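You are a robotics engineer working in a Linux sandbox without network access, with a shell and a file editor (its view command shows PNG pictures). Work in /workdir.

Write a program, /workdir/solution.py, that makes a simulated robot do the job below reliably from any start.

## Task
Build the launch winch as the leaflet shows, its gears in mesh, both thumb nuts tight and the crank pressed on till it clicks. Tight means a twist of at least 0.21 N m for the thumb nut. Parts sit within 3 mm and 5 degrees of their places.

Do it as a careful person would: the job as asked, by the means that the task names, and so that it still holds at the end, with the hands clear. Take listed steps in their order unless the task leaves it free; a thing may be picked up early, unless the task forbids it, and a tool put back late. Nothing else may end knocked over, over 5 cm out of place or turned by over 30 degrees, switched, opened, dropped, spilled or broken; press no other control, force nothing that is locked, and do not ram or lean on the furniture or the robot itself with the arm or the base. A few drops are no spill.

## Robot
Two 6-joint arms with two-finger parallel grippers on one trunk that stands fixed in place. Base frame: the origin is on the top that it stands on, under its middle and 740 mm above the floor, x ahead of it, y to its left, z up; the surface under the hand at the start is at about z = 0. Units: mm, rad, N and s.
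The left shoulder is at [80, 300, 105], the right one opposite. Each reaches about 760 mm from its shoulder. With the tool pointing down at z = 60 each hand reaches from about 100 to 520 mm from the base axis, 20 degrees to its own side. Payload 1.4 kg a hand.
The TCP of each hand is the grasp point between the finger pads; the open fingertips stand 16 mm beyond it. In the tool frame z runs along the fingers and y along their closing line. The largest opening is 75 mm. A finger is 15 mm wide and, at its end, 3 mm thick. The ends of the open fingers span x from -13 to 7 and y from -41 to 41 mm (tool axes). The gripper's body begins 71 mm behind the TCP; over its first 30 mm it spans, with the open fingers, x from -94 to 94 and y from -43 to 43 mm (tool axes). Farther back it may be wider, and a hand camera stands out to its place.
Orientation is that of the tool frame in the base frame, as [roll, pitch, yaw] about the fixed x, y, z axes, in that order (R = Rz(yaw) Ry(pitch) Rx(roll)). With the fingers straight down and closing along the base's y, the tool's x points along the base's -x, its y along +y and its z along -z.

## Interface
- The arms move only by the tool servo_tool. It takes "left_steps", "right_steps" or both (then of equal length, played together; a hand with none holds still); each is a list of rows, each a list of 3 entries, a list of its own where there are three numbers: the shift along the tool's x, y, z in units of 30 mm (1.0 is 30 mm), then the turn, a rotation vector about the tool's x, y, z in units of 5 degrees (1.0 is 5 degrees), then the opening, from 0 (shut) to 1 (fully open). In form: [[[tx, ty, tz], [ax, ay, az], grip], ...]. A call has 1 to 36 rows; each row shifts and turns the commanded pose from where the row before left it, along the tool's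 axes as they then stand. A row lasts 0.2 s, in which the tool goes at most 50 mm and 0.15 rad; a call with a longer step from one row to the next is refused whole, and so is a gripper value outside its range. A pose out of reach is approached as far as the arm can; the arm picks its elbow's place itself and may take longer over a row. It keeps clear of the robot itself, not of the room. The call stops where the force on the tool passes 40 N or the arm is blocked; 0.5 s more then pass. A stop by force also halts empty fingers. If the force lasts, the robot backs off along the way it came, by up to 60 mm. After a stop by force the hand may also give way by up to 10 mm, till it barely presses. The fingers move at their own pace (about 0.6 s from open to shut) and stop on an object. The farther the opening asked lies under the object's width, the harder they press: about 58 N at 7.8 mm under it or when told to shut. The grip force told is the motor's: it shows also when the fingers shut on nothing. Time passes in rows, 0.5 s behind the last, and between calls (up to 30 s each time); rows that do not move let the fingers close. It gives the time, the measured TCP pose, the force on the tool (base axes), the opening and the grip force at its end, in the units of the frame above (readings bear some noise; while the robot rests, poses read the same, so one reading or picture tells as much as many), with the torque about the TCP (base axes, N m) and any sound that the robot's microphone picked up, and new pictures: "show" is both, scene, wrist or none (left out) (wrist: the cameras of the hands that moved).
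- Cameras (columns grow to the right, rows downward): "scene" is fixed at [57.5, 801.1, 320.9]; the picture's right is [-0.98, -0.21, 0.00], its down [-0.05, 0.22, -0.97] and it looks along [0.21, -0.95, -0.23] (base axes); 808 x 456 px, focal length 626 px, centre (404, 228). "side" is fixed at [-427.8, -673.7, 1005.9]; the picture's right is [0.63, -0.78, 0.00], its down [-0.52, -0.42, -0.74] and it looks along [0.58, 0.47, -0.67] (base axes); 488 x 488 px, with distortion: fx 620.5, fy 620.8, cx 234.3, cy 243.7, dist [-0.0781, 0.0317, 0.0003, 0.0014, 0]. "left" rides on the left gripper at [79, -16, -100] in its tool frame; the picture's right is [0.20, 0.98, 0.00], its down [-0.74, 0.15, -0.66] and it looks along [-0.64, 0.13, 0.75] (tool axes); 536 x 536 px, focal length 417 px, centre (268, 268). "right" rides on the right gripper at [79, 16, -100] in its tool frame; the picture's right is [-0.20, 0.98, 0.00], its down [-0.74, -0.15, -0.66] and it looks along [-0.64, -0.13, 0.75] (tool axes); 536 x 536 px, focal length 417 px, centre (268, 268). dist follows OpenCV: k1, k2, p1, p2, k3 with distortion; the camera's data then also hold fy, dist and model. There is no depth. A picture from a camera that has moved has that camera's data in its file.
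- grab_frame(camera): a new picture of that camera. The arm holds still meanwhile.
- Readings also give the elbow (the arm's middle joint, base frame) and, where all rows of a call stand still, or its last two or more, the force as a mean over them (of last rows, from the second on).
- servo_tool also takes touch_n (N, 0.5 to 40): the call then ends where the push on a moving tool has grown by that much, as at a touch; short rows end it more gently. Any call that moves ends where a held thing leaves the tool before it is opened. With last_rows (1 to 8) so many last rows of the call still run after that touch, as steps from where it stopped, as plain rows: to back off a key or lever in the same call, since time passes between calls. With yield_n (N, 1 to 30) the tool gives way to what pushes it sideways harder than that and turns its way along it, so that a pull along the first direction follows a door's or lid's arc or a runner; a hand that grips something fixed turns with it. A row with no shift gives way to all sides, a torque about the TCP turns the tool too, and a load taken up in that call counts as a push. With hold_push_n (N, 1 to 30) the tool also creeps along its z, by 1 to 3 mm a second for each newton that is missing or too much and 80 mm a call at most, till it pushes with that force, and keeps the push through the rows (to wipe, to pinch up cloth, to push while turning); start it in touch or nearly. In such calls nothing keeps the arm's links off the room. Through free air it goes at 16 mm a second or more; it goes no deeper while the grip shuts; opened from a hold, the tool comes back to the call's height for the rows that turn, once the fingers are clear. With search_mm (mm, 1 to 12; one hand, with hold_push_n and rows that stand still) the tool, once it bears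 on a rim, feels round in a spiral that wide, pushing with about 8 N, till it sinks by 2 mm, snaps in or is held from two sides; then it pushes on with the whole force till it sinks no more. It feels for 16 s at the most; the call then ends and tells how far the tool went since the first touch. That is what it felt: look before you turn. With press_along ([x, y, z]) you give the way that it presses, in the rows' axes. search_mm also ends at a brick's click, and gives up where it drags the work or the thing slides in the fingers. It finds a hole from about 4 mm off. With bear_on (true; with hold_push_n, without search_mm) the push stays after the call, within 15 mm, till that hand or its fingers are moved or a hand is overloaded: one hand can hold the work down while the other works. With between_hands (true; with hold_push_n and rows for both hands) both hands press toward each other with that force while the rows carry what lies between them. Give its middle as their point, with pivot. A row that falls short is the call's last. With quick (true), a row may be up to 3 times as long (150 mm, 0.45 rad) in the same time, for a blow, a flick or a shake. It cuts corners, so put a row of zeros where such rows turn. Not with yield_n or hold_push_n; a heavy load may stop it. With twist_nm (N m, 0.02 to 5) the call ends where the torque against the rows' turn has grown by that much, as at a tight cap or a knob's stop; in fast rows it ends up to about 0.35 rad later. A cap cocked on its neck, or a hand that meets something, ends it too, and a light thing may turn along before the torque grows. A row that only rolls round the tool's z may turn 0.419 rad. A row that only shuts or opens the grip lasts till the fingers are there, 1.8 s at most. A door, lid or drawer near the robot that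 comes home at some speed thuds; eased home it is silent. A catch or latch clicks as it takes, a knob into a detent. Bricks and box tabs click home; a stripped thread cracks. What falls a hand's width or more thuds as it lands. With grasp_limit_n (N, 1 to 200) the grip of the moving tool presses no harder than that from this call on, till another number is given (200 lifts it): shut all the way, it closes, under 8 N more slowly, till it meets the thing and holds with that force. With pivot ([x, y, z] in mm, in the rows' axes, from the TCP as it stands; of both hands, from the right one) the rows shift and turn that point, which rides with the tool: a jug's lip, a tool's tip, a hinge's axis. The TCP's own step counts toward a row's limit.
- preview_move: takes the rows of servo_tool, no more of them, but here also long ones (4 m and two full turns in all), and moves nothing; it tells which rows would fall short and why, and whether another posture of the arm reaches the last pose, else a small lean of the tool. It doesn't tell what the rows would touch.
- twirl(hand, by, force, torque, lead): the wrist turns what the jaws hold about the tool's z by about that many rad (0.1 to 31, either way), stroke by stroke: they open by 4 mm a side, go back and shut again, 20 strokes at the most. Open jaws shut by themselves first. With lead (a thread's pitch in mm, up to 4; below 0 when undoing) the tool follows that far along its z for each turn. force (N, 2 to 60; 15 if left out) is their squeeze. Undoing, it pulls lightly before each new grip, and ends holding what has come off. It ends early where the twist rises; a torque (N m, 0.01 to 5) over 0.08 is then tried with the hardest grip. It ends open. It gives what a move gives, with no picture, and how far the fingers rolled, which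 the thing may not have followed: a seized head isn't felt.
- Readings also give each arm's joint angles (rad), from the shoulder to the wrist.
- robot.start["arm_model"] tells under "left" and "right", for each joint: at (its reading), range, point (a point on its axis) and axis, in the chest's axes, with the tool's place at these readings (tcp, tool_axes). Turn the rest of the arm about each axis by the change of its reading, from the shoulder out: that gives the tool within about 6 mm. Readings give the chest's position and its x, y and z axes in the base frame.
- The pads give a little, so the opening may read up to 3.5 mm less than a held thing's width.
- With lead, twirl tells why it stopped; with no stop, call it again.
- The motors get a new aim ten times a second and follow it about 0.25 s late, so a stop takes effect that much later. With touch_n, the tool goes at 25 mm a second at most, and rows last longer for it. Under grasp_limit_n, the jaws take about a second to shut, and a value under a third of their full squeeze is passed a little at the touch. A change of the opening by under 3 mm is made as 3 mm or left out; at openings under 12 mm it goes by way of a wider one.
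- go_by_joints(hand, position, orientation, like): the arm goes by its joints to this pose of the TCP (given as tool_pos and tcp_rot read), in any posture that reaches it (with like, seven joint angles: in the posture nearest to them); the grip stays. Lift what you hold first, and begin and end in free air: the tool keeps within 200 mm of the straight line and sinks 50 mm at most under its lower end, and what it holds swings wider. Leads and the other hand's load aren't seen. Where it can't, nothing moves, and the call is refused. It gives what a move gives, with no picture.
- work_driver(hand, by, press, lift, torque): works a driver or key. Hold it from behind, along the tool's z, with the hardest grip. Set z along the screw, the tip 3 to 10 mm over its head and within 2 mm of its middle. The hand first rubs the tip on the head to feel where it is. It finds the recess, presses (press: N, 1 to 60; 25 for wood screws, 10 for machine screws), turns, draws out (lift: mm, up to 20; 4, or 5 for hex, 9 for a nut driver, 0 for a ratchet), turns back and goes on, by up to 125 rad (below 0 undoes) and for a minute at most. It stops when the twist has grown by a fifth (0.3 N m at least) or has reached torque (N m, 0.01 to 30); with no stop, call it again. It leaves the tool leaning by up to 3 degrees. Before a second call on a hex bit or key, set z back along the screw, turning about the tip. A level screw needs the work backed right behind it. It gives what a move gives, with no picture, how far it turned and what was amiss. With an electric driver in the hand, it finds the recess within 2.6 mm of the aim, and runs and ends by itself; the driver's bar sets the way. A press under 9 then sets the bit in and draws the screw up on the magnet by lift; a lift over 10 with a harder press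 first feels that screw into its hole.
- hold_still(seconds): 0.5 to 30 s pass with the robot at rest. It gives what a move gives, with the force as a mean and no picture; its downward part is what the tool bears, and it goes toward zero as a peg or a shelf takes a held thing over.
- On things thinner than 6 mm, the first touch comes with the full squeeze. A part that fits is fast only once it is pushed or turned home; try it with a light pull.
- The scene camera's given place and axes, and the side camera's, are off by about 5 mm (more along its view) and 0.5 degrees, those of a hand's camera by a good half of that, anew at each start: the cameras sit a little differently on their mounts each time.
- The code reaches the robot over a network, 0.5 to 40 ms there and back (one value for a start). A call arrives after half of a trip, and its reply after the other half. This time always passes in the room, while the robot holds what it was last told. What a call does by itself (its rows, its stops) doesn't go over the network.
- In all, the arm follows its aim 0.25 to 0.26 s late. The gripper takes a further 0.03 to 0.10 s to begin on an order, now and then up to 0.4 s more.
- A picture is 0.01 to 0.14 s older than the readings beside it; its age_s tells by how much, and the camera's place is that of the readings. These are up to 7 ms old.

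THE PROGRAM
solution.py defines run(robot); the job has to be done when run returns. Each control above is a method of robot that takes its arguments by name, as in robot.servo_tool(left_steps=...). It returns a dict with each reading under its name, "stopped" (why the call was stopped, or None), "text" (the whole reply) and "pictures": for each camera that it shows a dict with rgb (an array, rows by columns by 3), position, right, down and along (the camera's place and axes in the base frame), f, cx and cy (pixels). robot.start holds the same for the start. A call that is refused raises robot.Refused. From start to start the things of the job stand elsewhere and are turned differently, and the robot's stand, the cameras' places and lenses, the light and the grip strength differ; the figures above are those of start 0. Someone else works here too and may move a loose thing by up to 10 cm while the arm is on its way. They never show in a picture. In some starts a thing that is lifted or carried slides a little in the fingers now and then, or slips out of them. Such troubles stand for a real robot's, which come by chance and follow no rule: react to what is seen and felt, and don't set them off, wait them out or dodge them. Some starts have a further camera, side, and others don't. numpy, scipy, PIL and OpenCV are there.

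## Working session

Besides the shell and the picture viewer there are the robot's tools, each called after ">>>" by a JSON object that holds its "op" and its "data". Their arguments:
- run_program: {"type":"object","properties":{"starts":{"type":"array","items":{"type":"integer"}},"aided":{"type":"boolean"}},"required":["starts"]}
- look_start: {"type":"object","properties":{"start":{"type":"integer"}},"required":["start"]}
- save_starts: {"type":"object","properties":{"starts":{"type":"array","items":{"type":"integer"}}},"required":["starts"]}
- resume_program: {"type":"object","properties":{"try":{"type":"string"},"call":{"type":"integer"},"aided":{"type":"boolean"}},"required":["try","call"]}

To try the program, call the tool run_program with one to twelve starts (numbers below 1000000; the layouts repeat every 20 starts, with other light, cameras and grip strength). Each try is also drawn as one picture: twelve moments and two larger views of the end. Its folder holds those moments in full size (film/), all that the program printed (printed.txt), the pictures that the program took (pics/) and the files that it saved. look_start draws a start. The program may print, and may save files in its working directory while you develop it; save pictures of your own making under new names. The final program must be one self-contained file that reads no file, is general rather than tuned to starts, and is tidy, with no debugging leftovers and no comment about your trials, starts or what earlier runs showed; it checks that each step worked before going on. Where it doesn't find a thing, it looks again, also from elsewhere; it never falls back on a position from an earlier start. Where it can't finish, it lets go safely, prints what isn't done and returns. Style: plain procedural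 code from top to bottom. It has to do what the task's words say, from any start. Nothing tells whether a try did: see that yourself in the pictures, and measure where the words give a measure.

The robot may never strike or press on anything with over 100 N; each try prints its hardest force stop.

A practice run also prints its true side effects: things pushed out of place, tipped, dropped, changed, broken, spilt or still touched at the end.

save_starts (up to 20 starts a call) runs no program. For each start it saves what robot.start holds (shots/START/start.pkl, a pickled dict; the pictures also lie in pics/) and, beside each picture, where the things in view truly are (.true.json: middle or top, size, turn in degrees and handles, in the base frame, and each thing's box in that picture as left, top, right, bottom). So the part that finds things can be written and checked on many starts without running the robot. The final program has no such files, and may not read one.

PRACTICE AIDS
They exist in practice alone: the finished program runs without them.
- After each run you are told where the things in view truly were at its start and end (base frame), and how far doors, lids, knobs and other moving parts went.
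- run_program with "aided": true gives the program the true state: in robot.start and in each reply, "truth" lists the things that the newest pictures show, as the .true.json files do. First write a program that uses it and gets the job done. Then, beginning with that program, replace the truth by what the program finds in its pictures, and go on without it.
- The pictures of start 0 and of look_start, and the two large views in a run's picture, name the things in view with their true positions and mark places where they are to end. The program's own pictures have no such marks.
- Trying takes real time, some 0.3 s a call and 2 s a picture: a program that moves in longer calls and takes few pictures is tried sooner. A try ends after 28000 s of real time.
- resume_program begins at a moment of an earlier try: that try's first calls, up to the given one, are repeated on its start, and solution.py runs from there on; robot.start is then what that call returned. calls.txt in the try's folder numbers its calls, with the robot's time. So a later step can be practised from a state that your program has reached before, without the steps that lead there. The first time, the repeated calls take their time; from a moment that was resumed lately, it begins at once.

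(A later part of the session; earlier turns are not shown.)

```bash
cd /workdir; cat src/a_base.py src/b_shapes.py src/c_arm.py src/d_vision.py
```

```text
"""Builds the launch winch with two soft arms, guided by the hand cameras.

The arms' readings are some degrees off, so every picture of the board also
corrects a model of the arm. Parts are found by colour and outline, measured
again in the fingers, and fitted with a light push. Units: mm, rad, N.
"""
from functools import cache
from types import SimpleNamespace

import cv2
import numpy as np
from scipy.spatial import ConvexHull
from scipy.spatial.transform import Rotation

HANDS = ('right', 'left')
SIDE = {'right': -1.0, 'left': 1.0}
X, Y, Z = np.eye(3)
DOWN = np.diag([-1.0, 1.0, -1.0, 1.0])
DEG = np.pi / 180

world = SimpleNamespace()


class Trouble(Exception):
    """A step did not work."""


# ---------------------------------------------------------------- poses

def pose(position=(0, 0, 0), turn=(0, 0, 0)):
    """A 4 x 4 pose from a position and a rotation vector."""
    T = np.eye(4)
    T[:3, :3] = cv2.Rodrigues(np.array(turn, float))[0]
    T[:3, 3] = position
    return T


def spin(axis, angle):
    return pose(turn=np.asarray(axis) * angle)


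def inverse(T):
    return np.linalg.inv(T)


def carry(T, points):
    return np.asarray(points, float) @ T[:3, :3].T + T[:3, 3]


def turn_of(T):
    return Rotation.from_matrix(T[:3, :3]).as_rotvec()


def offset(A, B):
    """The shift and turn that lead from pose A to pose B, in A's axes."""
    D = inverse(A) @ B
    return np.r_[D[:3, 3], turn_of(D)]


def nudged(T, step):
    return T @ pose(step[:3], step[3:])


def shifted(T, shift):
    return pose(shift) @ T


def turned_about(T, point, turn):
    return pose(point, turn) @ pose(-np.asarray(point)) @ T


def between(A, B, share):
    return nudged(A, offset(A, B) * share)


def unit(v):
    return v / (np.linalg.norm(v, axis=-1, keepdims=True) + 1e-12)


def angle_between(a, b):
    return np.arccos(np.clip(unit(a) @ unit(b), -1, 1))


def aligned(T, axis):
    """T turned about its origin, the shortest way, till its z is that axis."""
    return turned_about(T, T[:3, 3], unit(np.cross(T[:3, 2], axis)) * angle_between(T[:3, 2], axis))


def wrapped(angle, period=2 * np.pi):
    return (angle + period / 2) % period - period / 2


def heading(v):
    return np.arctan2(v[1], v[0])


def tool_turn(yaw, lean):
    """Fingers down, the camera looking toward yaw, the tips leaning ahead."""
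    return spin(Z, yaw) @ spin(Y, -lean) @ DOWN


# ---------------------------------------------------------------- the kit

def prism(radius, low, high, at=(0, 0), half=(0, 0), teeth=0, rims='tb', step=2.0):
    """An upright cylinder, gear or rounded slab; rims tells which of its edges show."""
    return SimpleNamespace(radius=radius, low=low, high=high, at=np.array(at, float),
                           half=np.array(half, float), teeth=teeth, rims=rims, step=step)


def ring(radius, height, at=(0, 0), half=(0, 0), step=2.0):
    """A line on a surface, such as a hole's rim."""
    return prism(radius, height, height, at, half, rims='t', step=step)


BOARD_TOP, PLATE_TOP, POST_TOP, STUD_TOP = 8.6, 26.6, 72.6, 92.6
BOARD_MIDDLE, BOARD_HALF = np.array([35.0, 0.0]), np.array([150.0, 320.0])
HOLES, HOLE_DEPTH = (57.0, 17.0, -23.0, -63.0), 14.0
POSTS = (105.0, -105.0)
RACK, RACK_TOP = [(-60.0, y) for y in (178.0, 214.0, 250.0, 286.0)], 21.5
BRIDGE_REST = (123.0, 0.0, 18.6)
PEG = (130.0, 200.0)
KNOB = 23.8
TOOTH_DEPTH, TOOTH_TIP, TOOTH_ROOT = 4.05, 0.093, 0.334
FIRST_TOOTH = {12: 0.0, 28: np.pi / 28}
WHEEL, SMALL_WHEEL = prism(30, 0.8, 7.6, teeth=28), prism(14.1, 7.6, 17.2, teeth=12, rims='t')
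BOARD = prism(1, 0, BOARD_TOP - 0.3, BOARD_MIDDLE, BOARD_HALF - 1, rims='')
BORDER = ring(0.1, BOARD_TOP, BOARD_MIDDLE, BOARD_HALF - 4.1, step=8)
PLATE = prism(8.3, BOARD_TOP, PLATE_TOP - 0.3, half=(27.7, 111.7), rims='t', step=5)
RACK_BAR = prism(3, BOARD_TOP, RACK_TOP - 0.2, (-60, 232), (11, 67), rims='t', step=5)

SHAPES = {
    'mat': [BOARD, BORDER],
    'frame': [PLATE,
              *[ring(radius, PLATE_TOP + 0.3, (0, HOLES[0])) for radius in (8.7, 12.2)],
              *[ring(radius, PLATE_TOP + 0.3, (0, HOLES[3])) for radius in (10.0, 12.9)],
              *[ring(4.8, PLATE_TOP - 0.7, (0, y), step=3) for y in HOLES],
              *[prism(8, PLATE_TOP, POST_TOP, (0, y), rims='t', step=3) for y in POSTS],
              *[prism(3.9, POST_TOP, STUD_TOP - 1, (0, y), rims='') for y in POSTS],
              RACK_BAR,
              *[ring(5.7, RACK_TOP - 0.3, at, step=3) for at in RACK],
              *[prism(0.5, BOARD_TOP, BRIDGE_REST[2], (123, y), (19.5, 4.5), rims='') for y in (85, -85)],
              prism(4.4, BOARD_TOP, 17, PEG, rims='t')],
    'axle': [prism(5, 1.7, 68.3), ring(3.5, 70), ring(3.5, 0)],
    'pinion': [prism(5, 1.7, 15, rims='b'), ring(3.5, 0), prism(14.1, 15.2, 22.6, teeth=12),
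               prism(7.9, 22.6, 59.2, rims='t'), prism(5, 59.2, 82.5, rims='t'), ring(3.5, 84)],
    'short spacer': [prism(9, 0.4, 8.6), ring(5.4, 8.8), ring(5.4, 0.2)],
    'tall spacer': [prism(9, 0.4, 17.6), ring(5.4, 17.8), ring(5.4, 0.2)],
    'blue gear': [WHEEL, SMALL_WHEEL, prism(8, 17.2, 44.5, rims='t'), ring(5.05, 44.6), ring(5.05, 0.7)],
    'green gear': [WHEEL, SMALL_WHEEL, prism(8, 17.2, 35.5, rims='t'), ring(5.05, 35.6), ring(5.05, 0.7)],
    'drum': [WHEEL, prism(15.1, 7.6, 24.7, rims='b'), prism(19.1, 24.7, 26.5), ring(5.05, 26.7), ring(5.05, 0.7)],
    'bridge': [prism(13.1, 0.5, 6.5, half=(0, 105), rims='b', step=4), ring(13.1, 7.6, half=(0, 105), step=4),
               *[ring(5.2 if y in HOLES else 4.1, z, (0, y), step=3) for y in HOLES + POSTS for z in (0.5, 6.5)],
               *[ring(radius, 8.1, (0, y), step=3) for radius in (7.8, 11.0) for y in HOLES[::3]]],
    'nut': [prism(7.6, 0.3, 5.1), prism(13.5, 5.2, 13.6), ring(4, 13.7), ring(4, 0.1)],
    'crank': [prism(10.7, 0.1, 17.1), ring(5.3, 0), prism(0.5, 12.4, 17, (19.1, 0), (9.7, 5.4)),
              prism(6.4, 21, 35, (KNOB, 0), rims=''), prism(4.3, 17, 39, (KNOB, 0), rims='t', step=2.5)],
}


def tooth_radius(p, angle):
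    """A gear's radius at this angle."""
    from_tooth = np.abs(wrapped((angle - FIRST_TOOTH[p.teeth]) * p.teeth)) / (2 * np.pi)
    return p.radius - TOOTH_DEPTH * np.clip((from_tooth - TOOTH_TIP) / (TOOTH_ROOT - TOOTH_TIP), 0, 1)


def side_distance(p, xy, toothed=False):
    """How far these points lie outside a prism's outline."""
    x, y = xy[..., 0] - p.at[0], xy[..., 1] - p.at[1]
    radius = tooth_radius(p, np.arctan2(y, x)) if toothed and p.teeth else p.radius
    dx, dy = np.abs(x) - p.half[0], np.abs(y) - p.half[1]
    return np.hypot(np.maximum(dx, 0), np.maximum(dy, 0)) + np.minimum(np.maximum(dx, dy), 0) - radius


def solids(kind):
    return [p for p in SHAPES[kind] if p.high > p.low]


def distance_to(kind, T, points):
    """How far these points lie outside a thing."""
    local = carry(inverse(T), points)
    nearest = np.full(local.shape[:-1], np.inf)
    for p in solids(kind):
        side = side_distance(p, local)
        end = np.maximum(p.low - local[..., 2], local[..., 2] - p.high)
        outside = np.hypot(np.maximum(side, 0), np.maximum(end, 0))
        nearest = np.minimum(nearest, outside + np.minimum(np.maximum(side, end), 0))
    return nearest


def outline(p):
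    """A prism's outline as a closed polygon, counter-clockwise."""
    if p.teeth:
        corners = np.arange(p.teeth)[:, None] + np.array([-TOOTH_ROOT, -TOOTH_TIP, TOOTH_TIP, TOOTH_ROOT])
        angle = FIRST_TOOTH[p.teeth] + corners.ravel() * 2 * np.pi / p.teeth
        return p.at + tooth_radius(p, angle)[:, None] * np.c_[np.cos(angle), np.sin(angle)]
    angle = (np.arange(64) + 0.5) * np.pi / 32
    way = np.c_[np.cos(angle), np.sin(angle)]
    return p.at + p.radius * way + np.sign(way) * p.half


def rim_samples(p):
    """Points along a prism's outline and the outline's direction there."""
    corners = outline(p)
    sides = np.roll(corners, -1, 0) - corners
    if p.teeth:
        flank = np.tile([0, 0, 2, 2], p.teeth) + 4 * np.repeat(np.arange(p.teeth), 4)
        share = np.tile([0.3, 0.75, 0.25, 0.7], p.teeth)
        return corners[flank] + share[:, None] * sides[flank], unit(sides[flank])
    ends = np.cumsum(np.linalg.norm(sides, axis=1))
    count = max(10, int(ends[-1] / p.step))
    way = (np.arange(count) + 0.5) * ends[-1] / count
    index = np.searchsorted(ends, way)
    along = unit(sides[index])
    return corners[index] + sides[index] - along * (ends[index] - way)[:, None], along


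def at_height(xy, height):
    return np.c_[xy, np.full(len(xy), float(height))]


def edges_of(kind, T, eye):
    """Points on a thing's rims and flanks as seen from the eye, with their directions, in its own axes."""
    eye = carry(inverse(T), eye)
    points, ways = [], []
    for p in SHAPES[kind]:
        xy, along = rim_samples(p)
        for rim, height in (('t', p.high), ('b', p.low)):
            if rim in p.rims:
                points.append(at_height(xy, height))
                ways.append(at_height(along, 0))
        reach = np.linalg.norm(eye[:2] - p.at)
        if p.high - p.low > 3 and not p.teeth and not p.half.any() and reach > 2 * p.radius:
            heights = np.arange(p.low + 1, p.high - 0.9, p.step)
            for angle in heading(eye[:2] - p.at) + np.array([1, -1]) * np.arccos(p.radius / reach):
                spot = p.at + p.radius * np.array([np.cos(angle), np.sin(angle)])
                points.append(np.c_[np.tile(spot, (len(heights), 1)), heights])
                ways.append(np.tile(Z, (len(heights), 1)))
    return np.vstack(points), np.vstack(ways)


def hidden_by(kind, T, eye, points, margin):
    """Which points the thing hides from the eye, were it thicker by the margin."""
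    back = inverse(T)
    start = carry(back, points)
    ray = carry(back, eye) - start
    rise = np.where(np.abs(ray[:, 2]) < 1e-6, 1e-6, ray[:, 2])
    clear = (0.8 + 3 * max(margin, 0)) / np.linalg.norm(ray, axis=1)
    hidden = np.zeros(len(start), bool)
    for p in solids(kind):
        a, b = (p.low + 0.1 - start[:, 2]) / rise, (p.high - 0.1 - start[:, 2]) / rise
        first, last = np.maximum(np.minimum(a, b), clear), np.minimum(np.maximum(a, b), 1)
        closest = ((p.at - start[:, :2]) * ray[:, :2]).sum(1) / ((ray[:, :2] ** 2).sum(1) + 1e-9)
        shares = np.c_[np.linspace(first, last, 5).T, np.clip(closest, first, last)]
        depth = side_distance(p, start[:, None, :2] + shares[..., None] * ray[:, None, :2], True).min(1)
        hidden |= (first < last) & (depth < margin)
    return hidden


# A finger's corners in tool axes, y counted from its gripping face.
FINGER = {name: np.array(corner) for name, corner in dict(
    tip_near=(6.4, 0, 14.7), tip_far=(-5.0, 0.1, 15.0), tip_back=(6.0, 2.8, 14.8), knuckle=(5.9, 7.5, -12.0),
    back=(6.2, 22.3, -48.0), pad_far=(-17.6, 0.1, 1.1), flank_far=(-52.6, 2.5, -37.5), root_near=(7.0, 3.3, -66.0),
    root_back=(6.5, 26.0, -66.0), root_far=(-78.0, 4.0, -66.0), root_far_back=(-78.0, 22.0, -66.0)).items()}
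FINGER_PIECES = (('tip_near', 'tip_far', 'tip_back', 'knuckle', 'pad_far', 'flank_far', 'root_near'),
                 ('knuckle', 'back', 'flank_far', 'root_near', 'root_back', 'root_far', 'root_far_back'))
RAIL, SLIDER = np.array([4.8, 0, -72.9]), np.array([11.2, 0, -66.7])


def finger_corners(names, side, opening):
    return (np.array([FINGER[name] for name in names]) + [0, opening / 2, 0]) * [1, side, 1]


# ---------------------------------------------------------------- the arms

JOINTS = [0, 1, 3, 4, 5, 6]
SAG = np.array([0, -0.5, 0.2, -1.5, -3.0, 0]) * DEG
ARM_DOUBT = np.r_[np.array([0.7, 1.0, 1.0, 2.0, 2.0, 2.5]) * DEG, np.array([0.01, 0.8, 0.8, 1.2, 1.5, 0.3]) * DEG,
                  [0.3, 0.3, 0.8], np.full(3, 0.2 * DEG), [1.5, 1.0, 1.0]]
JOINT_NOISE = np.array([0.06, 0.05, 0.05, 0.07, 0.1, 0.12]) * DEG
ARM_STATES = len(ARM_DOUBT)
WIDEST_SWING = 2.2


def read_tool(hand):
    return pose(world.reply[hand + '_tool_pos'], Rotation.from_euler('xyz', world.reply[hand + '_tcp_rot']).as_rotvec())


def axes_pose(axes, position):
    return pose(position, Rotation.from_matrix(np.array(axes).T).as_rotvec())


def make_arm(start, hand):
    """The arm's chain, from the model that the robot gives."""
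    model = start['arm_model'][hand]
    chest = axes_pose(start['chest axes'], start['chest position'])
    arm = SimpleNamespace(hand=hand, at=np.array(model['at'])[JOINTS], limits=np.array(model['range'])[JOINTS],
                          points=carry(chest, np.array(model['point'])[JOINTS]),
                          axes=unit(np.array(model['axis'])[JOINTS] @ chest[:3, :3].T),
                          tool=chest @ axes_pose(model['tool_axes'], model['tcp']), held=None, grip=1.0,
                          parked=False, grey=None, slip=np.eye(4), failures=[])
    arm.limits[0] = np.clip(arm.limits[0], -WIDEST_SWING, WIDEST_SWING)
    arm.screws = [np.vstack([np.c_[np.cross(np.eye(3), axis), np.cross(point, axis)], np.zeros(4)])
                  for point, axis in zip(arm.points, arm.axes)]
    base, shoulder, elbow, wrist, cross, roll = arm.points
    centre = cross + arm.axes[4] * ((roll - cross) @ arm.axes[4])
    arm.centre = carry(inverse(arm.tool), centre)
    arm.shoulder = np.array([np.linalg.norm((shoulder - base)[:2]), shoulder[2]])
    arm.lengths = np.linalg.norm([elbow - shoulder, wrist - elbow, centre - wrist], axis=1)
    arm.signs = np.sign(np.sum(arm.axes * [Z, Y, Y, Y, X, Z], axis=1))
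    arm.zero = arm.at - arm.signs * link_angles(arm, arm.tool[None])[0]
    picture = start['pictures'][hand]
    camera = axes_pose([picture['right'], picture['down'], picture['along']], picture['position'])
    arm.mount = inverse(read_tool(hand)) @ camera
    arm.states = slice(HANDS.index(hand) * ARM_STATES, (HANDS.index(hand) + 1) * ARM_STATES)
    return arm


def link_angles(arm, tools):
    """The angles between the links for these tool poses; nan where they are out of reach."""
    centre = tools[:, :3, :3] @ arm.centre + tools[:, :3, 3] - arm.points[0] * [1, 1, 0]
    swing = np.arctan2(centre[:, 1], centre[:, 0])
    R = Rotation.from_rotvec(-swing[:, None] * Z).as_matrix() @ tools[:, :3, :3] @ DOWN[:3, :3]
    pitch, tip = np.arctan2(R[:, 0, 2], R[:, 2, 2]), -np.arcsin(np.clip(R[:, 1, 2], -1, 1))
    roll = np.arctan2(R[:, 1, 0], R[:, 1, 1])
    upper, fore, hand = arm.lengths
    out = np.hypot(centre[:, 0], centre[:, 1]) + hand * np.sin(pitch) - arm.shoulder[0]
    up = centre[:, 2] + hand * np.cos(pitch) - arm.shoulder[1]
    cosine = (out ** 2 + up ** 2 - upper ** 2 - fore ** 2) / (2 * upper * fore)
    bend = np.arccos(np.where(np.abs(cosine) < 1, cosine, np.nan))
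    lift = np.arctan2(out, up) - np.arctan2(fore * np.sin(bend), upper + fore * np.cos(bend))
    return np.c_[swing, lift, bend, pitch - lift - bend, tip, roll]


def joints_for(arm, tools):
    return arm.zero + arm.signs * link_angles(arm, np.reshape(tools, (-1, 4, 4)))


def chain(arm, joints):
    """The tool's pose, and each joint's point and axis, for one or many sets of joint angles."""
< truncated lines 340-369 >
...ts range."""
    return np.nan_to_num(np.minimum(joints - arm.limits[:, 0], arm.limits[:, 1] - joints), nan=-1).min(-1)


def joints_now(arm):
    return joints_for(arm, read_tool(arm.hand))[0]


def tool_now(arm):
    """The tool's true pose: the model's, and what the last picture showed it to be off by."""
    return arm.slip @ true_tool(arm, joints_now(arm))


def camera_mount(arm, state=None):
    state = world.state[arm.states] if state is None else state
    return nudged(arm.mount, state[12:18])


def board_pose(state=None):
    x, y, z, yaw = (world.state if state is None else state)[-4:]
    return pose((x, y, z), Z * yaw)


# ---------------------------------------------------------------- pictures

def project(view, camera, points):
    local = carry(inverse(camera), points)
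    return local[..., :2] / np.maximum(local[..., 2:], 1.0) * view.focal + view.centre


def on_level(view, pixels, height):
    """Where the rays through these pixels meet a level plane."""
    local = (np.asarray(pixels) - view.centre) / view.focal
    rays, eye = local @ view.camera[:3, :2].T + view.camera[:3, 2], view.camera[:3, 3]
    return eye + rays * (height - eye[2]) / np.minimum(rays[..., 2:], -1e-3)


def fill(mask, pixels, value=1):
    cv2.fillPoly(mask, [np.round(np.clip(pixels, -4000, 4000) * 8).astype(np.int32)], value, shift=3)


def hull(pixels):
    return cv2.convexHull(np.float32(pixels))[:, 0]


def hand_mask(view, arm, opening):
    """Where the hand itself is in its camera's picture."""
    mask = np.zeros(view.size, np.uint8)
    mount = camera_mount(arm)
    for side in (1, -1):
        for names in FINGER_PIECES:
            fill(mask, hull(project(view, mount, finger_corners(names, side, opening))))
    body = [SLIDER + (x, y, z) for x in (0, 15) for y in (-60, 60) for z in (0, -28)]
    fill(mask, hull(project(view, mount, body)))
    return cv2.dilate(mask, np.ones((7, 7), np.uint8)) > 0


def finger_depths(arm, opening):
    """For each pixel of the hand's camera, how far off the fingers are."""
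    lens, back = arm.lens, inverse(camera_mount(arm))
    rays = np.dstack([(np.dstack(np.indices(lens.size)[::-1]) - lens.centre) / lens.focal, np.ones(lens.size)])
    depths = np.full(lens.size, 1000.0)
    for side in (1, -1):
        for names in FINGER_PIECES:
            enter, leave = 0, 1000
            for *normal, level in ConvexHull(carry(back, finger_corners(names, side, opening))).equations:
                rates = rays @ normal + 1e-12
                enter = np.maximum(enter, np.where(rates < 0, -level / rates, 0))
                leave = np.minimum(leave, np.where(rates > 0, -level / rates, 1000))
            depths = np.where(enter < leave, np.minimum(enter, depths), depths)
    return cv2.erode(np.float32(depths), np.ones((5, 5)))


def make_view(arm, picture):
    """A picture, readied for measuring, with the camera's pose as the arm's model has it."""
    rgb = np.float32(picture['rgb'])
    world.pictures += 1
    view = SimpleNamespace(arm=arm, number=world.pictures, size=rgb.shape[:2], focal=picture['f'], joints=joints_now(arm),
                           centre=np.array([picture['cx'], picture['cy']]) - 0.5,
                           opening=world.reply[arm.hand + '_grip_width'], rgb=cv2.GaussianBlur(rgb, (0, 0), 0.8),
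                           tones=cv2.GaussianBlur(np.sqrt(rgb + 4), (0, 0), 0.6), puzzles=[])
    place_view(view)
    return view


def place_view(view):
    view.camera = true_tool(view.arm, view.joints) @ camera_mount(view.arm)
    view.mask = hand_mask(view, view.arm, view.opening)


def sample(image, pixels):
    return cv2.remap(image, np.float32(pixels), None, cv2.INTER_LINEAR, borderMode=cv2.BORDER_REPLICATE)


def in_sight(view, pixels):
    spots = np.clip(np.round(pixels), 0, np.array(view.size[::-1]) - 1).astype(int)
    return (np.abs(pixels - view.centre) < view.centre - 4).all(-1) & ~view.mask[spots[..., 1], spots[..., 0]]


def before_hand(view, camera, points):
    """Which points of a held part are in the picture and not behind the fingers."""
    pixels, depth = project(view, camera, points), carry(inverse(camera), points)[..., 2]
    spots = np.clip(np.round(pixels), 0, np.array(view.size[::-1]) - 1).astype(int)
    fingers = view.arm.held.fingers[spots[..., 1], spots[..., 0]]
    inside = (np.abs(pixels - view.centre) < view.centre - 4).all(-1)
    return in_sight(view, pixels) | inside & (depth > 10) & (depth < np.where(fingers < 1000, fingers - 1, 150))


def pixels_and_normals(view, camera, points, ways):
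    pixels = project(view, camera, points)
    along = unit(project(view, camera, points + 0.1 * ways) - pixels)
    return pixels, along[:, ::-1] * [-1, 1]


def nearest_edges(view, pixels, normals, reach):
    """For each pixel, how far along its normal the likeliest edge lies, and how strong it is."""
    steps = np.arange(-reach - 1, reach + 1.01, 0.5)
    line = pixels[:, None] + steps[None, :, None] * normals[:, None]
    along = (normals[:, ::-1] * [1, -1])[:, None]
    profile = sum(sample(view.tones, line + k * along) for k in (-1, 0, 1)) / 3
    rise = profile[:, 2:] - profile[:, :-2]
    slope = np.linalg.norm(rise, axis=2) if rise.ndim == 3 else np.maximum(rise, 0)
    steps = steps[2:-2]
    peaks = (slope[:, 1:-1] >= slope[:, :-2]) & (slope[:, 1:-1] > slope[:, 2:])
    merit = slope[:, 1:-1] * peaks * np.exp(-0.8 * (steps / reach) ** 2)
    best, rows = merit.argmax(1), np.arange(len(pixels))
    before, top, after = (slope[rows, best + k] for k in range(3))
    fine = np.clip(0.25 * (before - after) / np.minimum(before - 2 * top + after, -1e-6), -0.3, 0.3)
    return steps[best] + fine, top * peaks.any(1)


def edge_score(view, pixels, normals, shifts):
    """How well edges show at these pixels, for each shift of them all."""
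    spots = pixels[None] + shifts[:, None]
    step = np.linalg.norm(sample(view.tones, spots + normals) - sample(view.tones, spots - normals), axis=2)
    return np.average(np.minimum(step, 1.5), axis=1, weights=rarity(normals) + 1e-9)


def grid(reach, step):
    steps = np.arange(-reach, reach + 1e-6, step)
    return np.stack(np.meshgrid(steps, steps), -1).reshape(-1, 2)


def best_shift(view, T, points, ways, reach, step):
    """Swings a pose round the camera to where its edges show best; gives the score and the pose, in camera axes."""
    pixels, normals = pixels_and_normals(view, inverse(T), points, ways)
    shifts = grid(reach, step)
    scores = edge_score(view, pixels, normals, shifts)
    before, after = (np.r_[(pixels.mean(0) + shift - view.centre) / view.focal, 1] for shift in (0, shifts[scores.argmax()]))
    return scores.max(), pose(turn=np.cross(unit(before), unit(after))) @ T


def rarity(normals):
    """Weights that let the few edges across a long thing count as much as the many along it."""
    return ((normals @ np.linalg.inv(normals.T @ normals + 3 * np.eye(2))) * normals).sum(1)


def fit_edges(sights, start, doubt, reaches, centre=None):
    """Moves a pose till the edges that ride on it lie on the pictures' edges.

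    sights(T) lists (view, camera, points, directions), the last two in T's axes. doubt is the
    covariance of the pose round its centre. Gives the pose, its covariance and the share of edges found.
    """
    centre = start if centre is None else centre
    T, belief, found = start, np.linalg.inv(doubt), 0.0
    information = belief
    for reach in reaches:
        seen = [sight for sight in sights(T) if len(sight[2])]
        if not seen:
            return T, doubt, 0.0
        slopes, gaps, strengths, sides = [], [], [], []
        for view, camera, points, ways in seen:
            pixels, normals = pixels_and_normals(view, inverse(T) @ camera, points, ways)
            gap, strength = nearest_edges(view, pixels, normals, reach)
            moved = [project(view, inverse(nudged(T, step)) @ camera, points) for step in np.eye(6) * 1e-4]
            slopes.append((((np.array(moved) - pixels) * normals).sum(2) / 1e-4).T)
            gaps.append(gap)
            strengths.append(strength)
            sides.append(normals)
        slopes, gaps, strengths = np.vstack(slopes), np.concatenate(gaps), np.concatenate(strengths)
        trust = np.clip((strengths - 0.15) / 0.7, 0, 1) / max(1.0, reach / 3) ** 2
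        step, home = np.zeros(6), offset(T, centre)
        for scale in (reach, reach / 2, reach / 3, reach / 4):
            weights = trust / (1 + ((gaps - slopes @ step) / max(scale, 0.5)) ** 2) ** 2
            information = belief + slopes.T @ (slopes * weights[:, None])
            step = np.linalg.solve(information, slopes.T @ (weights * gaps) + belief @ home)
        T = nudged(T, step)
        found = np.average((np.abs(gaps - slopes @ step) < 1.0) & (strengths > 0.25), weights=rarity(np.vstack(sides)))
    return T, np.linalg.inv(information), found


def things_in(view, but=None):
    """Kind and pose of all that is known to be about."""
    things = [('frame', board_pose())] if world.board_found else []
    things += [(part.kind, part.pose) for part in world.parts if part is not but]
    held = view.arm.held
    if held and held is not but:
        things.append((held.kind, view.camera @ inverse(camera_mount(view.arm)) @ held.pose))
    return things


def visible_edges(view, camera, kind, T, others):
    """Those edges of a thing that the camera should see, in the thing's axes."""
    eye = camera[:3, 3]
    points, ways = edges_of(kind, T, eye)
    held = view.arm.held and view.arm.held.kind == kind
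    keep = before_hand(view, camera, carry(T, points)) if held else in_sight(view, project(view, camera, carry(T, points)))
    points, ways = points[keep], ways[keep]
    for other, at, margin in [(kind, T, -0.15)] + [(other, at, 0.7) for other, at in others]:
        if len(points):
            keep = ~hidden_by(other, at, eye, carry(T, points), margin)
            points, ways = points[keep], ways[keep]
    return points, ways


def gripper_edges(view):
    """Points on the outline of the open fingers and of their rail, with their directions, in tool axes."""
    inward = -SIDE[view.arm.hand]
    lines = [(RAIL + inward * 9 * Y, RAIL + inward * 30 * Y, 10), (SLIDER - inward * 12 * Y, SLIDER - inward * 2 * Y, 6)]
    for side in (1, -1):
        for a, b, count in (('tip_back', 'knuckle', 14), ('knuckle', 'back', 14), ('tip_near', 'tip_far', 6),
                            ('tip_far', 'pad_far', 10), ('pad_far', 'flank_far', 14), ('tip_near', 'tip_back', 2)):
            lines.append((*finger_corners((a, b), side, view.opening), count))
    points = np.vstack([np.linspace(0.9 * a + 0.1 * b, 0.1 * a + 0.9 * b, count) for a, b, count in lines])
    ways = np.vstack([np.tile(unit(b - a), (count, 1)) for a, b, count in lines])
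    keep = (np.abs(project(view, view.arm.mount, points) - view.centre) < view.centre - 20).all(1)
    return points[keep], ways[keep]


def calibrate_mount(view):
    """Finds how the camera sits on the hand, from the outline of the open fingers."""
    arm, edges = view.arm, gripper_edges(view)
    mounts = [arm.mount @ pose((x, y, z)) for x, y in grid(7, 1) for z in (-8, -4, 0, 4, 8)]
    start = max(mounts, key=lambda mount: edge_score(view, *pixels_and_normals(view, mount, *edges), np.zeros((1, 2)))[0])
    doubt = np.diag(np.r_[np.full(3, 3.0), np.full(3, 0.25 * DEG)] ** 2)
    T = fit_edges(lambda _: [(view, np.eye(4), *edges)], inverse(start), doubt, (8, 6, 4, 3, 2, 2), inverse(arm.mount))[0]
    arm.mount = inverse(T)
    place_view(view)


def board_in_camera(view, state, joints):
    arm = view.arm
    return inverse(true_tool(arm, joints, state[arm.states]) @ camera_mount(arm, state[arm.states])) @ board_pose(state)


def register(view, starts=None, play=1.0):
    """Measures the camera's pose against the board and corrects the arm's model with it (a Kalman step).

    play tells how many times more than usual the joints may be off the model.
    """
    place_view(view)
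    expected = board_in_camera(view, world.state, view.joints)
    by_state = np.zeros((6, len(world.state)))
    for i in [*range(len(world.state))[view.arm.states], -4, -3, -2, -1]:
        state = world.state.copy()
        state[i] += 1e-4
        by_state[:, i] = offset(expected, board_in_camera(view, state, view.joints)) / 1e-4
    by_joint = np.array([offset(expected, board_in_camera(view, world.state, view.joints + step))
                         for step in np.diag(play * JOINT_NOISE)]).T
    doubt = by_state @ world.doubt @ by_state.T + by_joint @ by_joint.T + np.diag([0.02] * 3 + [2e-7] * 3)
    board, things = board_pose(), things_in(view)[1:]
    warmth = SimpleNamespace(focal=view.focal, centre=view.centre,
                             tones=12 * np.log(view.tones[..., 0] / view.tones[..., 2]))

    def frame_sights(T):
        points, ways = visible_edges(view, board @ inverse(T), 'frame', board, things)
        if any(part.fixed and part.kind == 'bridge' for part in world.parts):
            others = [(kind, at) for kind, at in things if kind != 'bridge'] + [('frame', board)]
            more = visible_edges(view, board @ inverse(T), 'bridge', shifted(board, POST_TOP * Z), others)
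            points, ways = np.vstack([points, more[0] + POST_TOP * Z]), np.vstack([ways, more[1]])
        return [(view, np.eye(4), points, ways)]

    def sights(T):
        border = visible_edges(view, board @ inverse(T), 'mat', board, things + [('frame', board)])
        return frame_sights(T) + [(warmth, np.eye(4), *border)]

    if starts:
        starts = [fit_edges(frame_sights, T, doubt, (6, 5, 4, 3), expected)[0] for T in starts]
        reaches = (10, 6, 4, 3, 2, 2)
    else:
        (_, _, points, ways), (_, _, border, _) = sights(expected)
        every = np.vstack([points, border])
        if len(every) < 12:
            return 0.0
        spread = np.array([project(view, inverse(nudged(expected, step)), every) for step in np.linalg.cholesky(doubt).T])
        spread -= project(view, inverse(expected), every)
        reach = np.clip(3 * np.median(np.sqrt((spread ** 2).sum((0, 2)))), 4, 70)
        starts, reaches = [expected], (reach, max(3, reach / 2), 3, 2, 2)
        if reach > 7 and len(points) > 100:
            starts, reaches = [best_shift(view, expected, points, ways, reach, 2)[1]], (10, 8, 6, 5, 4, 3, 2, 2)
        elif reach > 20:
            return 0.0
    T, left, found = max((fit_edges(sights, T, doubt, reaches, expected) for T in starts), key=lambda fit: fit[2])
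    change = offset(expected, T)
    if found < (0.5 if reaches[0] < 10 else 0.7) or change @ np.linalg.solve(doubt, change) > 60:
        return 0.0
    gain = world.doubt @ by_state.T @ np.linalg.inv(doubt)
    world.state = world.state + gain @ change
    world.doubt = world.doubt - gain @ (doubt - left) @ gain.T
    view.camera = board_pose() @ inverse(T)
    for part in world.parts:
        part.pose = board_pose() @ inverse(board) @ part.pose
    return found
```

```bash
cd /workdir; sed -n 66,100p src/c_arm.py; cat src/e_room.py src/f_find.py
```

```text
def chain(arm, joints):
    """The tool's pose, and each joint's point and axis, for one or many sets of joint angles."""
    T, points, axes = np.eye(4), [], []
    for i, (point, axis) in enumerate(zip(arm.points, arm.axes)):
        angle = (joints[..., i] - arm.at[i])[..., None, None]
        T = T @ (np.eye(4) + np.sin(angle) * arm.screws[i] + (1 - np.cos(angle)) * arm.screws[i] @ arm.screws[i])
        points.append(T[..., :3, :3] @ point + T[..., :3, 3])
        axes.append(T[..., :3, :3] @ axis)
    return T @ arm.tool, np.stack(points, -2), np.stack(axes, -2)


def joint_errors(arm, joints, state):
    """By how much the joints truly differ from their readings: offsets, and sag under the hand's weight."""
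    T, points, axes = chain(arm, joints)
    levers = np.cross(axes, (T @ [-30, 0, -130, 1])[..., None, :3] - points)[..., 2] / 300
    return state[:6] + (SAG + state[6:12]) * levers


def true_tool(arm, joints, state=None):
    state = world.state[arm.states] if state is None else state
    return shifted(chain(arm, joints + joint_errors(arm, joints, state))[0], state[18:21])


def readings_for(arm, tools):
    """What the joints read when the tool truly has these poses; nan where they are out of reach."""
    state = world.state[arm.states]
    joints = joints_for(arm, shifted(tools, -state[18:21]))
    return joints - joint_errors(arm, joints - state[:6], state)


def leeway(arm, joints):
    """How far the nearest joint is from the end of its range."""
    return np.nan_to_num(np.minimum(joints - arm.limits[:, 0], arm.limits[:, 1] - joints), nan=-1).min(-1)


# ---------------------------------------------------------------- room to move

FULL_OPENING = 75.0
JOINT_MARGIN = 0.05
SLIDE = 12.0
TIGHTEST = -14.0


def carry_all(poses, points):
    return points @ np.swapaxes(poses[:, :3, :3], 1, 2) + poses[:, None, :3, 3]


def hand_balls(arm, opening):
    """Balls that cover the hand: their centres in tool axes, and their radii."""
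    balls = []
    for z in (15, 11, 6, 0, -7, -15, -24, -34, -45, -56, -66):
        far = np.interp(z, (-66, -37.5, 1.1, 15), (-78, -52.6, -17.6, -5))
        faces = np.interp(z, (-66, 1.1), (3.5, 0)), np.interp(z, (-66, -48, -12, 15), (26, 22.3, 7.5, 2.8))
        balls += [(x, side * (opening / 2 + y), z, max(-z / 30, 0))
                  for x in np.linspace(far, 6.4, 3 + (15 - z) // 11) for y in faces for side in (1, -1)]
    balls += [(x, y, -78, 14) for x in np.linspace(-84, 5, 8) for y in np.linspace(-36, 36, 6)]
    balls += [(-44, 0, z, 44) for z in (-125, -165, -205)]
    eye = arm.mount[:3, 3]
    balls += [(*point, 14) for point in np.linspace((0, 0, -140), eye - 30 * arm.mount[:3, 2], 5)]
    balls += [(*(eye - back * arm.mount[:3, 2]), 24) for back in (5, 22)]
    return np.array(balls)


@cache
def skin(kind):
    """Points all over a part, in its own axes."""
    return np.vstack([at_height(rim_samples(p)[0][::3], height) for p in solids(kind)
                      for height in np.linspace(p.low, p.high, 2 + int((p.high - p.low) / 12))])


def ground_at(points):
    """The height of the board or the table under these points."""
    if not world.board_found:
        return np.zeros(np.shape(points)[:-1])
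    local = carry(inverse(board_pose()), points)
    return (np.abs(local[..., :2] - BOARD_MIDDLE) < BOARD_HALF).all(-1) * BOARD_TOP + board_pose()[2, 3]


def room_from(things, tools, balls):
    """For each tool pose, how near the balls come to these things."""
    return rooms_from(things, tools, balls).min(1)


def rooms_from(things, tools, balls):
    points = carry_all(tools, balls[:, :3])
    room = np.full(points.shape[:2], 30.0)
    for kind, T in things:
        near = np.linalg.norm(points - T[:3, 3], axis=2) - balls[:, 3] < (330 if kind == 'frame' else 150)
        near &= points[..., 2] - balls[:, 3] < 150
        room[near] = np.minimum(room[near], distance_to(kind, T, points[near]) - (near * balls[:, 3])[near])
    return room


def room_over_ground(tools, balls):
    points = carry_all(tools, balls[:, :3])
    return (points[..., 2] - balls[:, 3] - ground_at(points)).min(1)


def room_in_bounds(tools, balls):
    """How far the balls keep from the leaflet behind the board and from what lies beyond its ends."""
    points, radii = carry_all(tools, balls[:, :3]), balls[:, 3]
    if not world.board_found:
        return np.minimum(points[..., 2] - 105, world.farthest + 0.5 * points[..., 2] - points[..., 0]).min(1)
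    x, y, z = np.moveaxis(carry(inverse(board_pose()), points), -1, 0)
    leaflet = np.max([(198 + 0.6 * z - x) / 1.17, np.abs(y) - 240, z - 285], axis=0)
    cloths = np.maximum(np.minimum(y + 420, 430 - y), z - np.where(y < 0, 105, 65))
    return (np.minimum(leaflet, cloths) - radii).min(1)


def distance_to_link(points, start, end):
    along, points = (end - start)[..., None, :], points - start[..., None, :]
    share = np.clip((points * along).sum(-1) / (along ** 2).sum(-1), 0, 1)
    return np.linalg.norm(points - share[..., None] * along, axis=-1)


def guard_balls(arm, opening):
    """Balls round the hand, in tool axes, which the robot keeps off its own body."""
    finger, camera = opening / 2 - 6.5, arm.mount[:3, 3] - 12 * arm.mount[:3, 2]
    pairs = ((0, finger, 5, 22), (-30, finger, -45, 45), (-70, 25, -85, 52))
    return np.array([*[(x, side * y, z, radius) for side in (1, -1) for x, y, z, radius in pairs],
                     (-10, 15 * np.sign(camera[1]), -85, 55), *[(-44, 0, z, 44) for z in (-125, -165, -205)], (*camera, 23)])


def room_from_robot(arm, joints, opening):
    """About how far the arm is from where the robot stops it to keep clear of itself, and its wrist from the table."""
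    (tools, links, _), balls = chain(arm, joints), guard_balls(arm, opening)
    hand = carry_all(tools, balls[:, :3])
    forearm = np.swapaxes(np.linspace(links[:, 2], links[:, 3], 5)[1:], 0, 1)
    whole, radii = np.concatenate([hand, forearm, links[:, 4:5]], 1), np.r_[balls[:, 3], 53, 53, 53, 63, 63]
    foot, other_foot = arm.points[0] * [1, 1, 0], arm.points[0] * [1, -1, 0]
    room = [distance_to_link(hand, *link) - balls[:, 3] - radius for *link, radius in
            ((links[:, 1], links[:, 2], 52), (foot, foot + 39 * Z, 79), (other_foot, other_foot + 39 * Z, 79))]
    room += [distance_to_link(whole, *link) - radii - radius for *link, radius in
             ((0 * Z, 65 * Z, 35), (0 * Z, 450 * Z - 135 * X, 29), (other_foot + 100 * Z, other_foot + 370 * Z, 40))]
    return np.hstack(room + [2 * (links[:, 3:5, 2] - 96)]).min(1)


def obstacles(but=None):
    things = [('frame', board_pose())] if world.board_found else []
    return things + [(part.kind, part.pose) for part in world.parts if part is not but]


def free_room(arm, joints, opening=FULL_OPENING):
    """For each of these joint readings, how near the hand and its load come to anything."""
    tools, balls = true_tool(arm, joints), moving_balls(arm, opening)
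    guarded = np.interp(room_from_robot(arm, joints, opening), (-100, TIGHTEST, 10, 100), (-40, 3, 12, 100))
    return np.min([room_from(obstacles(), tools, balls), room_over_ground(tools, balls),
                   room_in_bounds(tools, balls) + 10, guarded], axis=0)


def opening_of(arm):
    return world.reply[arm.hand + '_grip_width']


def moving_balls(arm, opening):
    """Balls that cover the hand and its load, also were that to slide down somewhat."""
    balls = hand_balls(arm, opening)
    if not arm.held:
        return balls
    slid = shifted(arm.held.pose, -SLIDE * tool_now(arm)[2, :3])
    load = np.vstack([carry(T, skin(arm.held.kind)) for T in (slid, arm.held.pose)])
    return np.vstack([np.c_[load, np.zeros(len(load))], balls])


def raised(arm, joints, level, radius):
    """The joint readings for the same pose at least this high and this far from the arm's foot, leaning if need be."""
    T = true_tool(arm, joints)
    out = (T[:3, 3] - arm.points[0]) * [1, 1, 0]
    T = shifted(T, max(level - T[2, 3], 0) * Z + max(radius - np.linalg.norm(out), 0) * unit(out))
    options = readings_for(arm, np.array([turned_about(T, T[:3, 3], np.cross(unit(out), Z) * lean * DEG)
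                                          for lean in (0, 4, 8, 14, -8, 20, -16, 28, 36, -28)]))
    fitting = options[leeway(arm, options) > JOINT_MARGIN / 2]
    return fitting[0] if len(fitting) else joints


def fine_path(corners, step):
    legs = [np.linspace(a, b, 2 + int(np.abs(b - a).max() / step))[1:] for a, b in zip(corners, corners[1:])]
    return np.vstack([corners[0], *legs])


def low_ways(arm, start, goal):
    """Corners, as joint readings, of ways that bend aside rather than rise, so that a load has not far to fall."""
    tools = true_tool(arm, start + np.outer((0, 0.3, 0.7, 1), goal - start))
    across = unit(np.cross(Z, tools[-1, :3, 3] - tools[0, :3, 3]))
    for up in (0, 20, 45):
        for aside in (0, 45, -45, 90, -90):
            bends = shifted(tools[1:3], aside * across)
            bends[:, 2, 3] = tools[::3, 2, 3].min() + up
            if leeway(arm, readings_for(arm, bends)).min() > JOINT_MARGIN:
                yield [start, *readings_for(arm, bends), goal]


def high_ways(arm, start, goal):
    """Corners of ways that lead ever higher over things and wider round the robot."""
    for level, radius in ((0, 0), (70, 0), (100, 0), (130, 0), (160, 0), (160, 240), (195, 260), (230, 300)):
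        yield [start, raised(arm, start, level, 0), raised(arm, start, level, radius),
               raised(arm, goal, level, radius), raised(arm, goal, level, 0), goal]


def odd_ways(arm, start, goal):
    """Corners of ways that first lead out of a tight spot, and of high ways with a chance bend."""
    steps = world.chance.normal(0, 0.2, (200, 6))
    steps = steps[leeway(arm, start + steps) > min(leeway(arm, start), 0)]
    rooms = np.array([free_room(arm, start + share * steps, opening_of(arm)) for share in (0, 0.2, 0.5, 1)])
    for corners in high_ways(arm, start + steps[(rooms.sum(0) + 20 * rooms.min(0)).argmax()], goal):
        yield [start, *corners]
    high = [raised(arm, each, 200, 0) for each in (start, goal)]
    bends = np.mean(high, axis=0) + world.chance.normal(0, 0.35, (150, 6))
    for bend in bends[np.argsort(true_tool(arm, bends)[:, 2, 3])]:
        if leeway(arm, bend) > JOINT_MARGIN and free_room(arm, bend[None], opening_of(arm))[0] > 25:
            yield [start, high[0], bend, high[1], goal]


def room_to_spare(arm, corners, wanted):
    """By how much a way has more than the wanted room, less near its ends; -inf if it touches more than they do."""
    path = fine_path(corners, 0.03)
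    room = free_room(arm, path, opening_of(arm))
    gone, left = (25 * np.abs(path - end).max(1) for end in (path[0], path[-1]))
    if room.min() < min(room[0] - 1.5, room[-1] - 1.5, 3):
        return -np.inf
    return (room - np.minimum(np.minimum(room[0] + gone, room[-1] + left) - 1.5, wanted)).min()


def route(arm, goal):
    """Joint readings to pass on the way to the goal: the lowest way that is free."""
    start, best = joints_now(arm), (-np.inf, None)
    for corners in low_ways(arm, start, goal) if arm.held else ():
        if room_to_spare(arm, corners, 17) >= 0:
            return corners
    for ways, enough in ((high_ways, -4), (odd_ways, -1000)):
        for corners in ways(arm, start, goal):
            best = max(best, (room_to_spare(arm, corners, 12), corners), key=lambda way: way[0])
            if best[0] >= 0:
                break
        if best[0] > enough:
            return best[1]
    raise Trouble('there is no free way')


# ---------------------------------------------------------------- moving

def row(arm, step=np.zeros(6)):
    return [[float(v) for v in step[:3] / 30], [float(v) for v in step[3:] / (5 * DEG)], float(arm.grip)]


def send(arm, rows, **options):
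    """Plays rows; gives the reason if they were stopped."""
    for first in range(0, len(rows), 36):
        world.reply = world.robot.servo_tool(**{arm.hand + '_steps': rows[first:first + 36]}, show='none', **options)
        world.sounds += world.reply.get('heard') or ''
        if world.reply['stopped']:
            return world.reply['stopped']
    return None


def rows_along(arm, poses, pace):
    """Rows that follow these poses, by about pace mm each, starting and ending gently."""
    steps = np.array([offset(a, b) for a, b in zip(poses, poses[1:])])
    effort = np.max([np.linalg.norm(steps[:, :3], axis=1) / pace, np.linalg.norm(steps[:, 3:], axis=1) / 0.13], axis=0)
    marks = np.r_[0, np.cumsum(effort + 1e-9)]
    shares = np.r_[0.5, np.ones(int(marks[-1])), 0.5] if marks[-1] > 0.5 else np.ones(1)
    rows, at = [], poses[0]
    for mark in np.cumsum(shares) / shares.sum() * marks[-1]:
        i = min(np.searchsorted(marks, mark) - 1, len(steps) - 1)
        then = nudged(poses[i], steps[i] * (mark - marks[i]) / (marks[i + 1] - marks[i]))
        rows.append(row(arm, offset(at, then)))
        at = then
    return rows


def rows_to(arm, tools, pace):
    """Rows that take the tool in straight lines through these true poses."""
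    joints = readings_for(arm, inverse(arm.slip) @ np.array(tools))
    if leeway(arm, joints).min() < -0.01:
        raise Trouble('the place is out of reach')
    return rows_along(arm, [read_tool(arm.hand), *chain(arm, joints)[0]], pace)


def miss(arm, tool):
    """How far the tool is from a pose, in mm; a degree counts as 2 mm."""
    gap = offset(tool_now(arm), tool)
    return max(np.linalg.norm(gap[:3]), 2 * np.linalg.norm(gap[3:]) / DEG)


def glide(arm, tool, pace=12.0):
    """A short straight move."""
    stopped = send(arm, rows_to(arm, [tool], pace) + [row(arm)])
    if stopped:
        raise Trouble('the arm was stopped: ' + stopped)


def feel(arm, tool, pace, push):
    """A slow straight move that ends where it meets this much push; tells whether it did."""
    stopped = send(arm, rows_to(arm, [tool], pace) + [row(arm)], touch_n=push)
    if arm.held and not holding(arm):
        raise Trouble(f'the {arm.held.kind} has left the fingers')
    return bool(stopped)


def rise(arm, by, pace=12.0):
    glide(arm, shifted(tool_now(arm), by * Z), pace)


def holding(arm):
    """Whether the fingers are still as far apart as the part is wide."""
    return -4.5 < opening_of(arm) - arm.held.hold.width < 2.5


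def setback(arm, tools):
    """For each tool pose, a cost for being like one at which this arm has failed."""
    costs = np.zeros(len(tools))
    for failed in arm.failures:
        alike = (tools[:, :3, :3] * failed[:3, :3]).sum((1, 2)) > 1 + 2 * np.cos(25 * DEG)
        costs += 2.0 * (alike & (np.linalg.norm(tools[:, :3, 3] - failed[:3, 3], axis=1) < 50))
    return costs


def lift_out(arm, by):
    """Lifts the hand straight up, as far as it reaches and nothing holds it back."""
    for _ in np.arange(0, by, 15):
        tool = shifted(tool_now(arm), 15 * Z)
        if leeway(arm, readings_for(arm, tool)[0]) < 0.02 or send(arm, rows_to(arm, [tool], 5), touch_n=20):
            return


def open_in_the_clear(arm, opening):
    """Sets the fingers' opening, after lifting the hand till they have room for that."""
    balls = np.vstack([hand_balls(arm, each) for each in np.linspace(opening_of(arm), opening, 5)])
    tools = np.array([shifted(tool_now(arm), up * Z) for up in range(0, 100, 15)])
    lift_out(arm, 15 * np.cumprod(room_from(obstacles(), tools, balls) < 6).sum())
    set_opening(arm, opening)


def travel(arm, tool, opening=None):
    """Takes the hand to a true pose by a free way, with this opening, after the other arm has made room."""
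    for other in world.arms.values():
        if other is not arm:
            park(other)
    world.aim = arm, tool
    if opening is not None and abs(opening - opening_of(arm)) > 3:
        open_in_the_clear(arm, opening)
    follow(arm, tool)


def follow(arm, tool):
    goal = readings_for(arm, tool)[0]
    if leeway(arm, goal) < 0:
        raise Trouble('the place is out of reach')
    arm.parked, arm.slip = False, np.eye(4)
    for _ in range(2):
        poses = chain(arm, fine_path(route(arm, goal), 0.05))[0]
        stopped = send(arm, rows_along(arm, poses, 28.0 if arm.held else 42.0) + [row(arm)])
        if stopped:
            raise Trouble('the arm was stopped: ' + stopped)
        if miss(arm, tool) < 15:
            return
    raise Trouble('the arm fell short')


def park(arm):
    """Takes an arm to its own side, out of the other's way."""
    if not arm.parked:
        swing = SIDE[arm.hand] * 50 * DEG
        spot = arm.points[0] * [1, 1, 0] + (250 * np.cos(swing), 250 * np.sin(swing), 185)
        follow(arm, pose(spot) @ tool_turn(swing, 12 * DEG))
        arm.parked = True


def set_opening(arm, opening):
    arm.grip = float(np.clip(opening / FULL_OPENING, 0, 1))
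    send(arm, [row(arm)] * 2)
    return opening_of(arm)


def photograph(arm):
    world.reply = world.robot.servo_tool(**{arm.hand + '_steps': [row(arm)]}, show='wrist')
    return make_view(arm, world.reply['pictures'][arm.hand])
# ---------------------------------------------------------------- finding things

BOARD_DOUBT = np.array([25.0, 25.0, 0.5, 4 * DEG])


def allow_for_shift():
    """Lets the next pictures find the frame a little way off, as after a push."""
    world.doubt[-4:, -4:] += np.diag(np.square([1.0, 1.0, 0, 0.3 * DEG]))


def ring_spots(level, inner, outer):
    """The likeliest middles of a bright ring in a picture of a level plane, 1 mm to the pixel."""
    radius = np.linalg.norm(grid(18, 1), axis=1).reshape(37, 37)
    band, beside = (radius > inner) & (radius < outer), (radius > outer + 2) & (radius < 18.5)
    on, around, within = (cv2.filter2D(level, -1, np.float32(k / k.sum())) for k in (band, beside, radius < inner - 2))
    fit = on - np.maximum(around, within)
    rows, columns = np.nonzero((fit == cv2.dilate(fit, np.ones((15, 15)))) & (fit > 0.08))
    return sorted(zip(fit[rows, columns], rows, columns), reverse=True)[:6]


def board_through(eye, yellow_ray, red_ray, up):
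    """The board's pose that has its two rings on these rays and this upright."""
    yellow_ring, red_ring = (-ray / (ray @ up) for ray in (yellow_ray, red_ray))
    along = unit(yellow_ring - red_ring)
    scale = (HOLES[0] - HOLES[3]) / np.linalg.norm(yellow_ring - red_ring)
    return axes_pose([np.cross(along, up), along, up], eye + scale * yellow_ring - HOLES[0] * along - PLATE_TOP * up)


def find_board(view):
    """Finds the frame by its yellow and its red ring, and registers the picture with it."""
    eye = view.camera[:3, 3]
    x, y = np.meshgrid(*(at + np.arange(-400, 401) for at in eye[:2]), indexing='ij')
    plane = np.dstack([x, y, np.full(x.shape, PLATE_TOP)])
    pixels = project(view, view.camera, plane)
    red, green, blue = np.moveaxis(np.log(sample(view.rgb, pixels) + 8) * in_sight(view, pixels)[..., None], 2, 0)
    pairs = [(a * b, plane[i, j], plane[k, m]) for a, i, j in ring_spots(np.float32(green - blue), 8.7, 12.2)
             for b, k, m in ring_spots(np.float32(red - green), 10.0, 12.9) if abs(np.hypot(i - k, j - m) - 120) < 16]
    before = world.state, world.doubt, world.board_found
    for _, yellow_ring, red_ring in sorted(pairs, key=lambda pair: -pair[0])[:3]:
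        boards = [board_through(eye, yellow_ring - eye, red_ring - eye, unit(Z + lean))
                  for lean in 0.05 * np.array([0 * X, X, -X, Y, -Y])]
        if not world.board_found:
            world.state = np.r_[world.state[:-4], boards[0][:2, 3], 0, heading(boards[0][:3, 0])]
            world.doubt = np.pad(world.doubt[:-4, :-4], (0, 4)) + np.diag(np.r_[np.zeros(2 * ARM_STATES), BOARD_DOUBT ** 2])
            world.board_found = True
        if register(view, [inverse(view.camera) @ board for board in boards]):
            return True
        world.state, world.doubt, world.board_found = before
        place_view(view)
    return False
```

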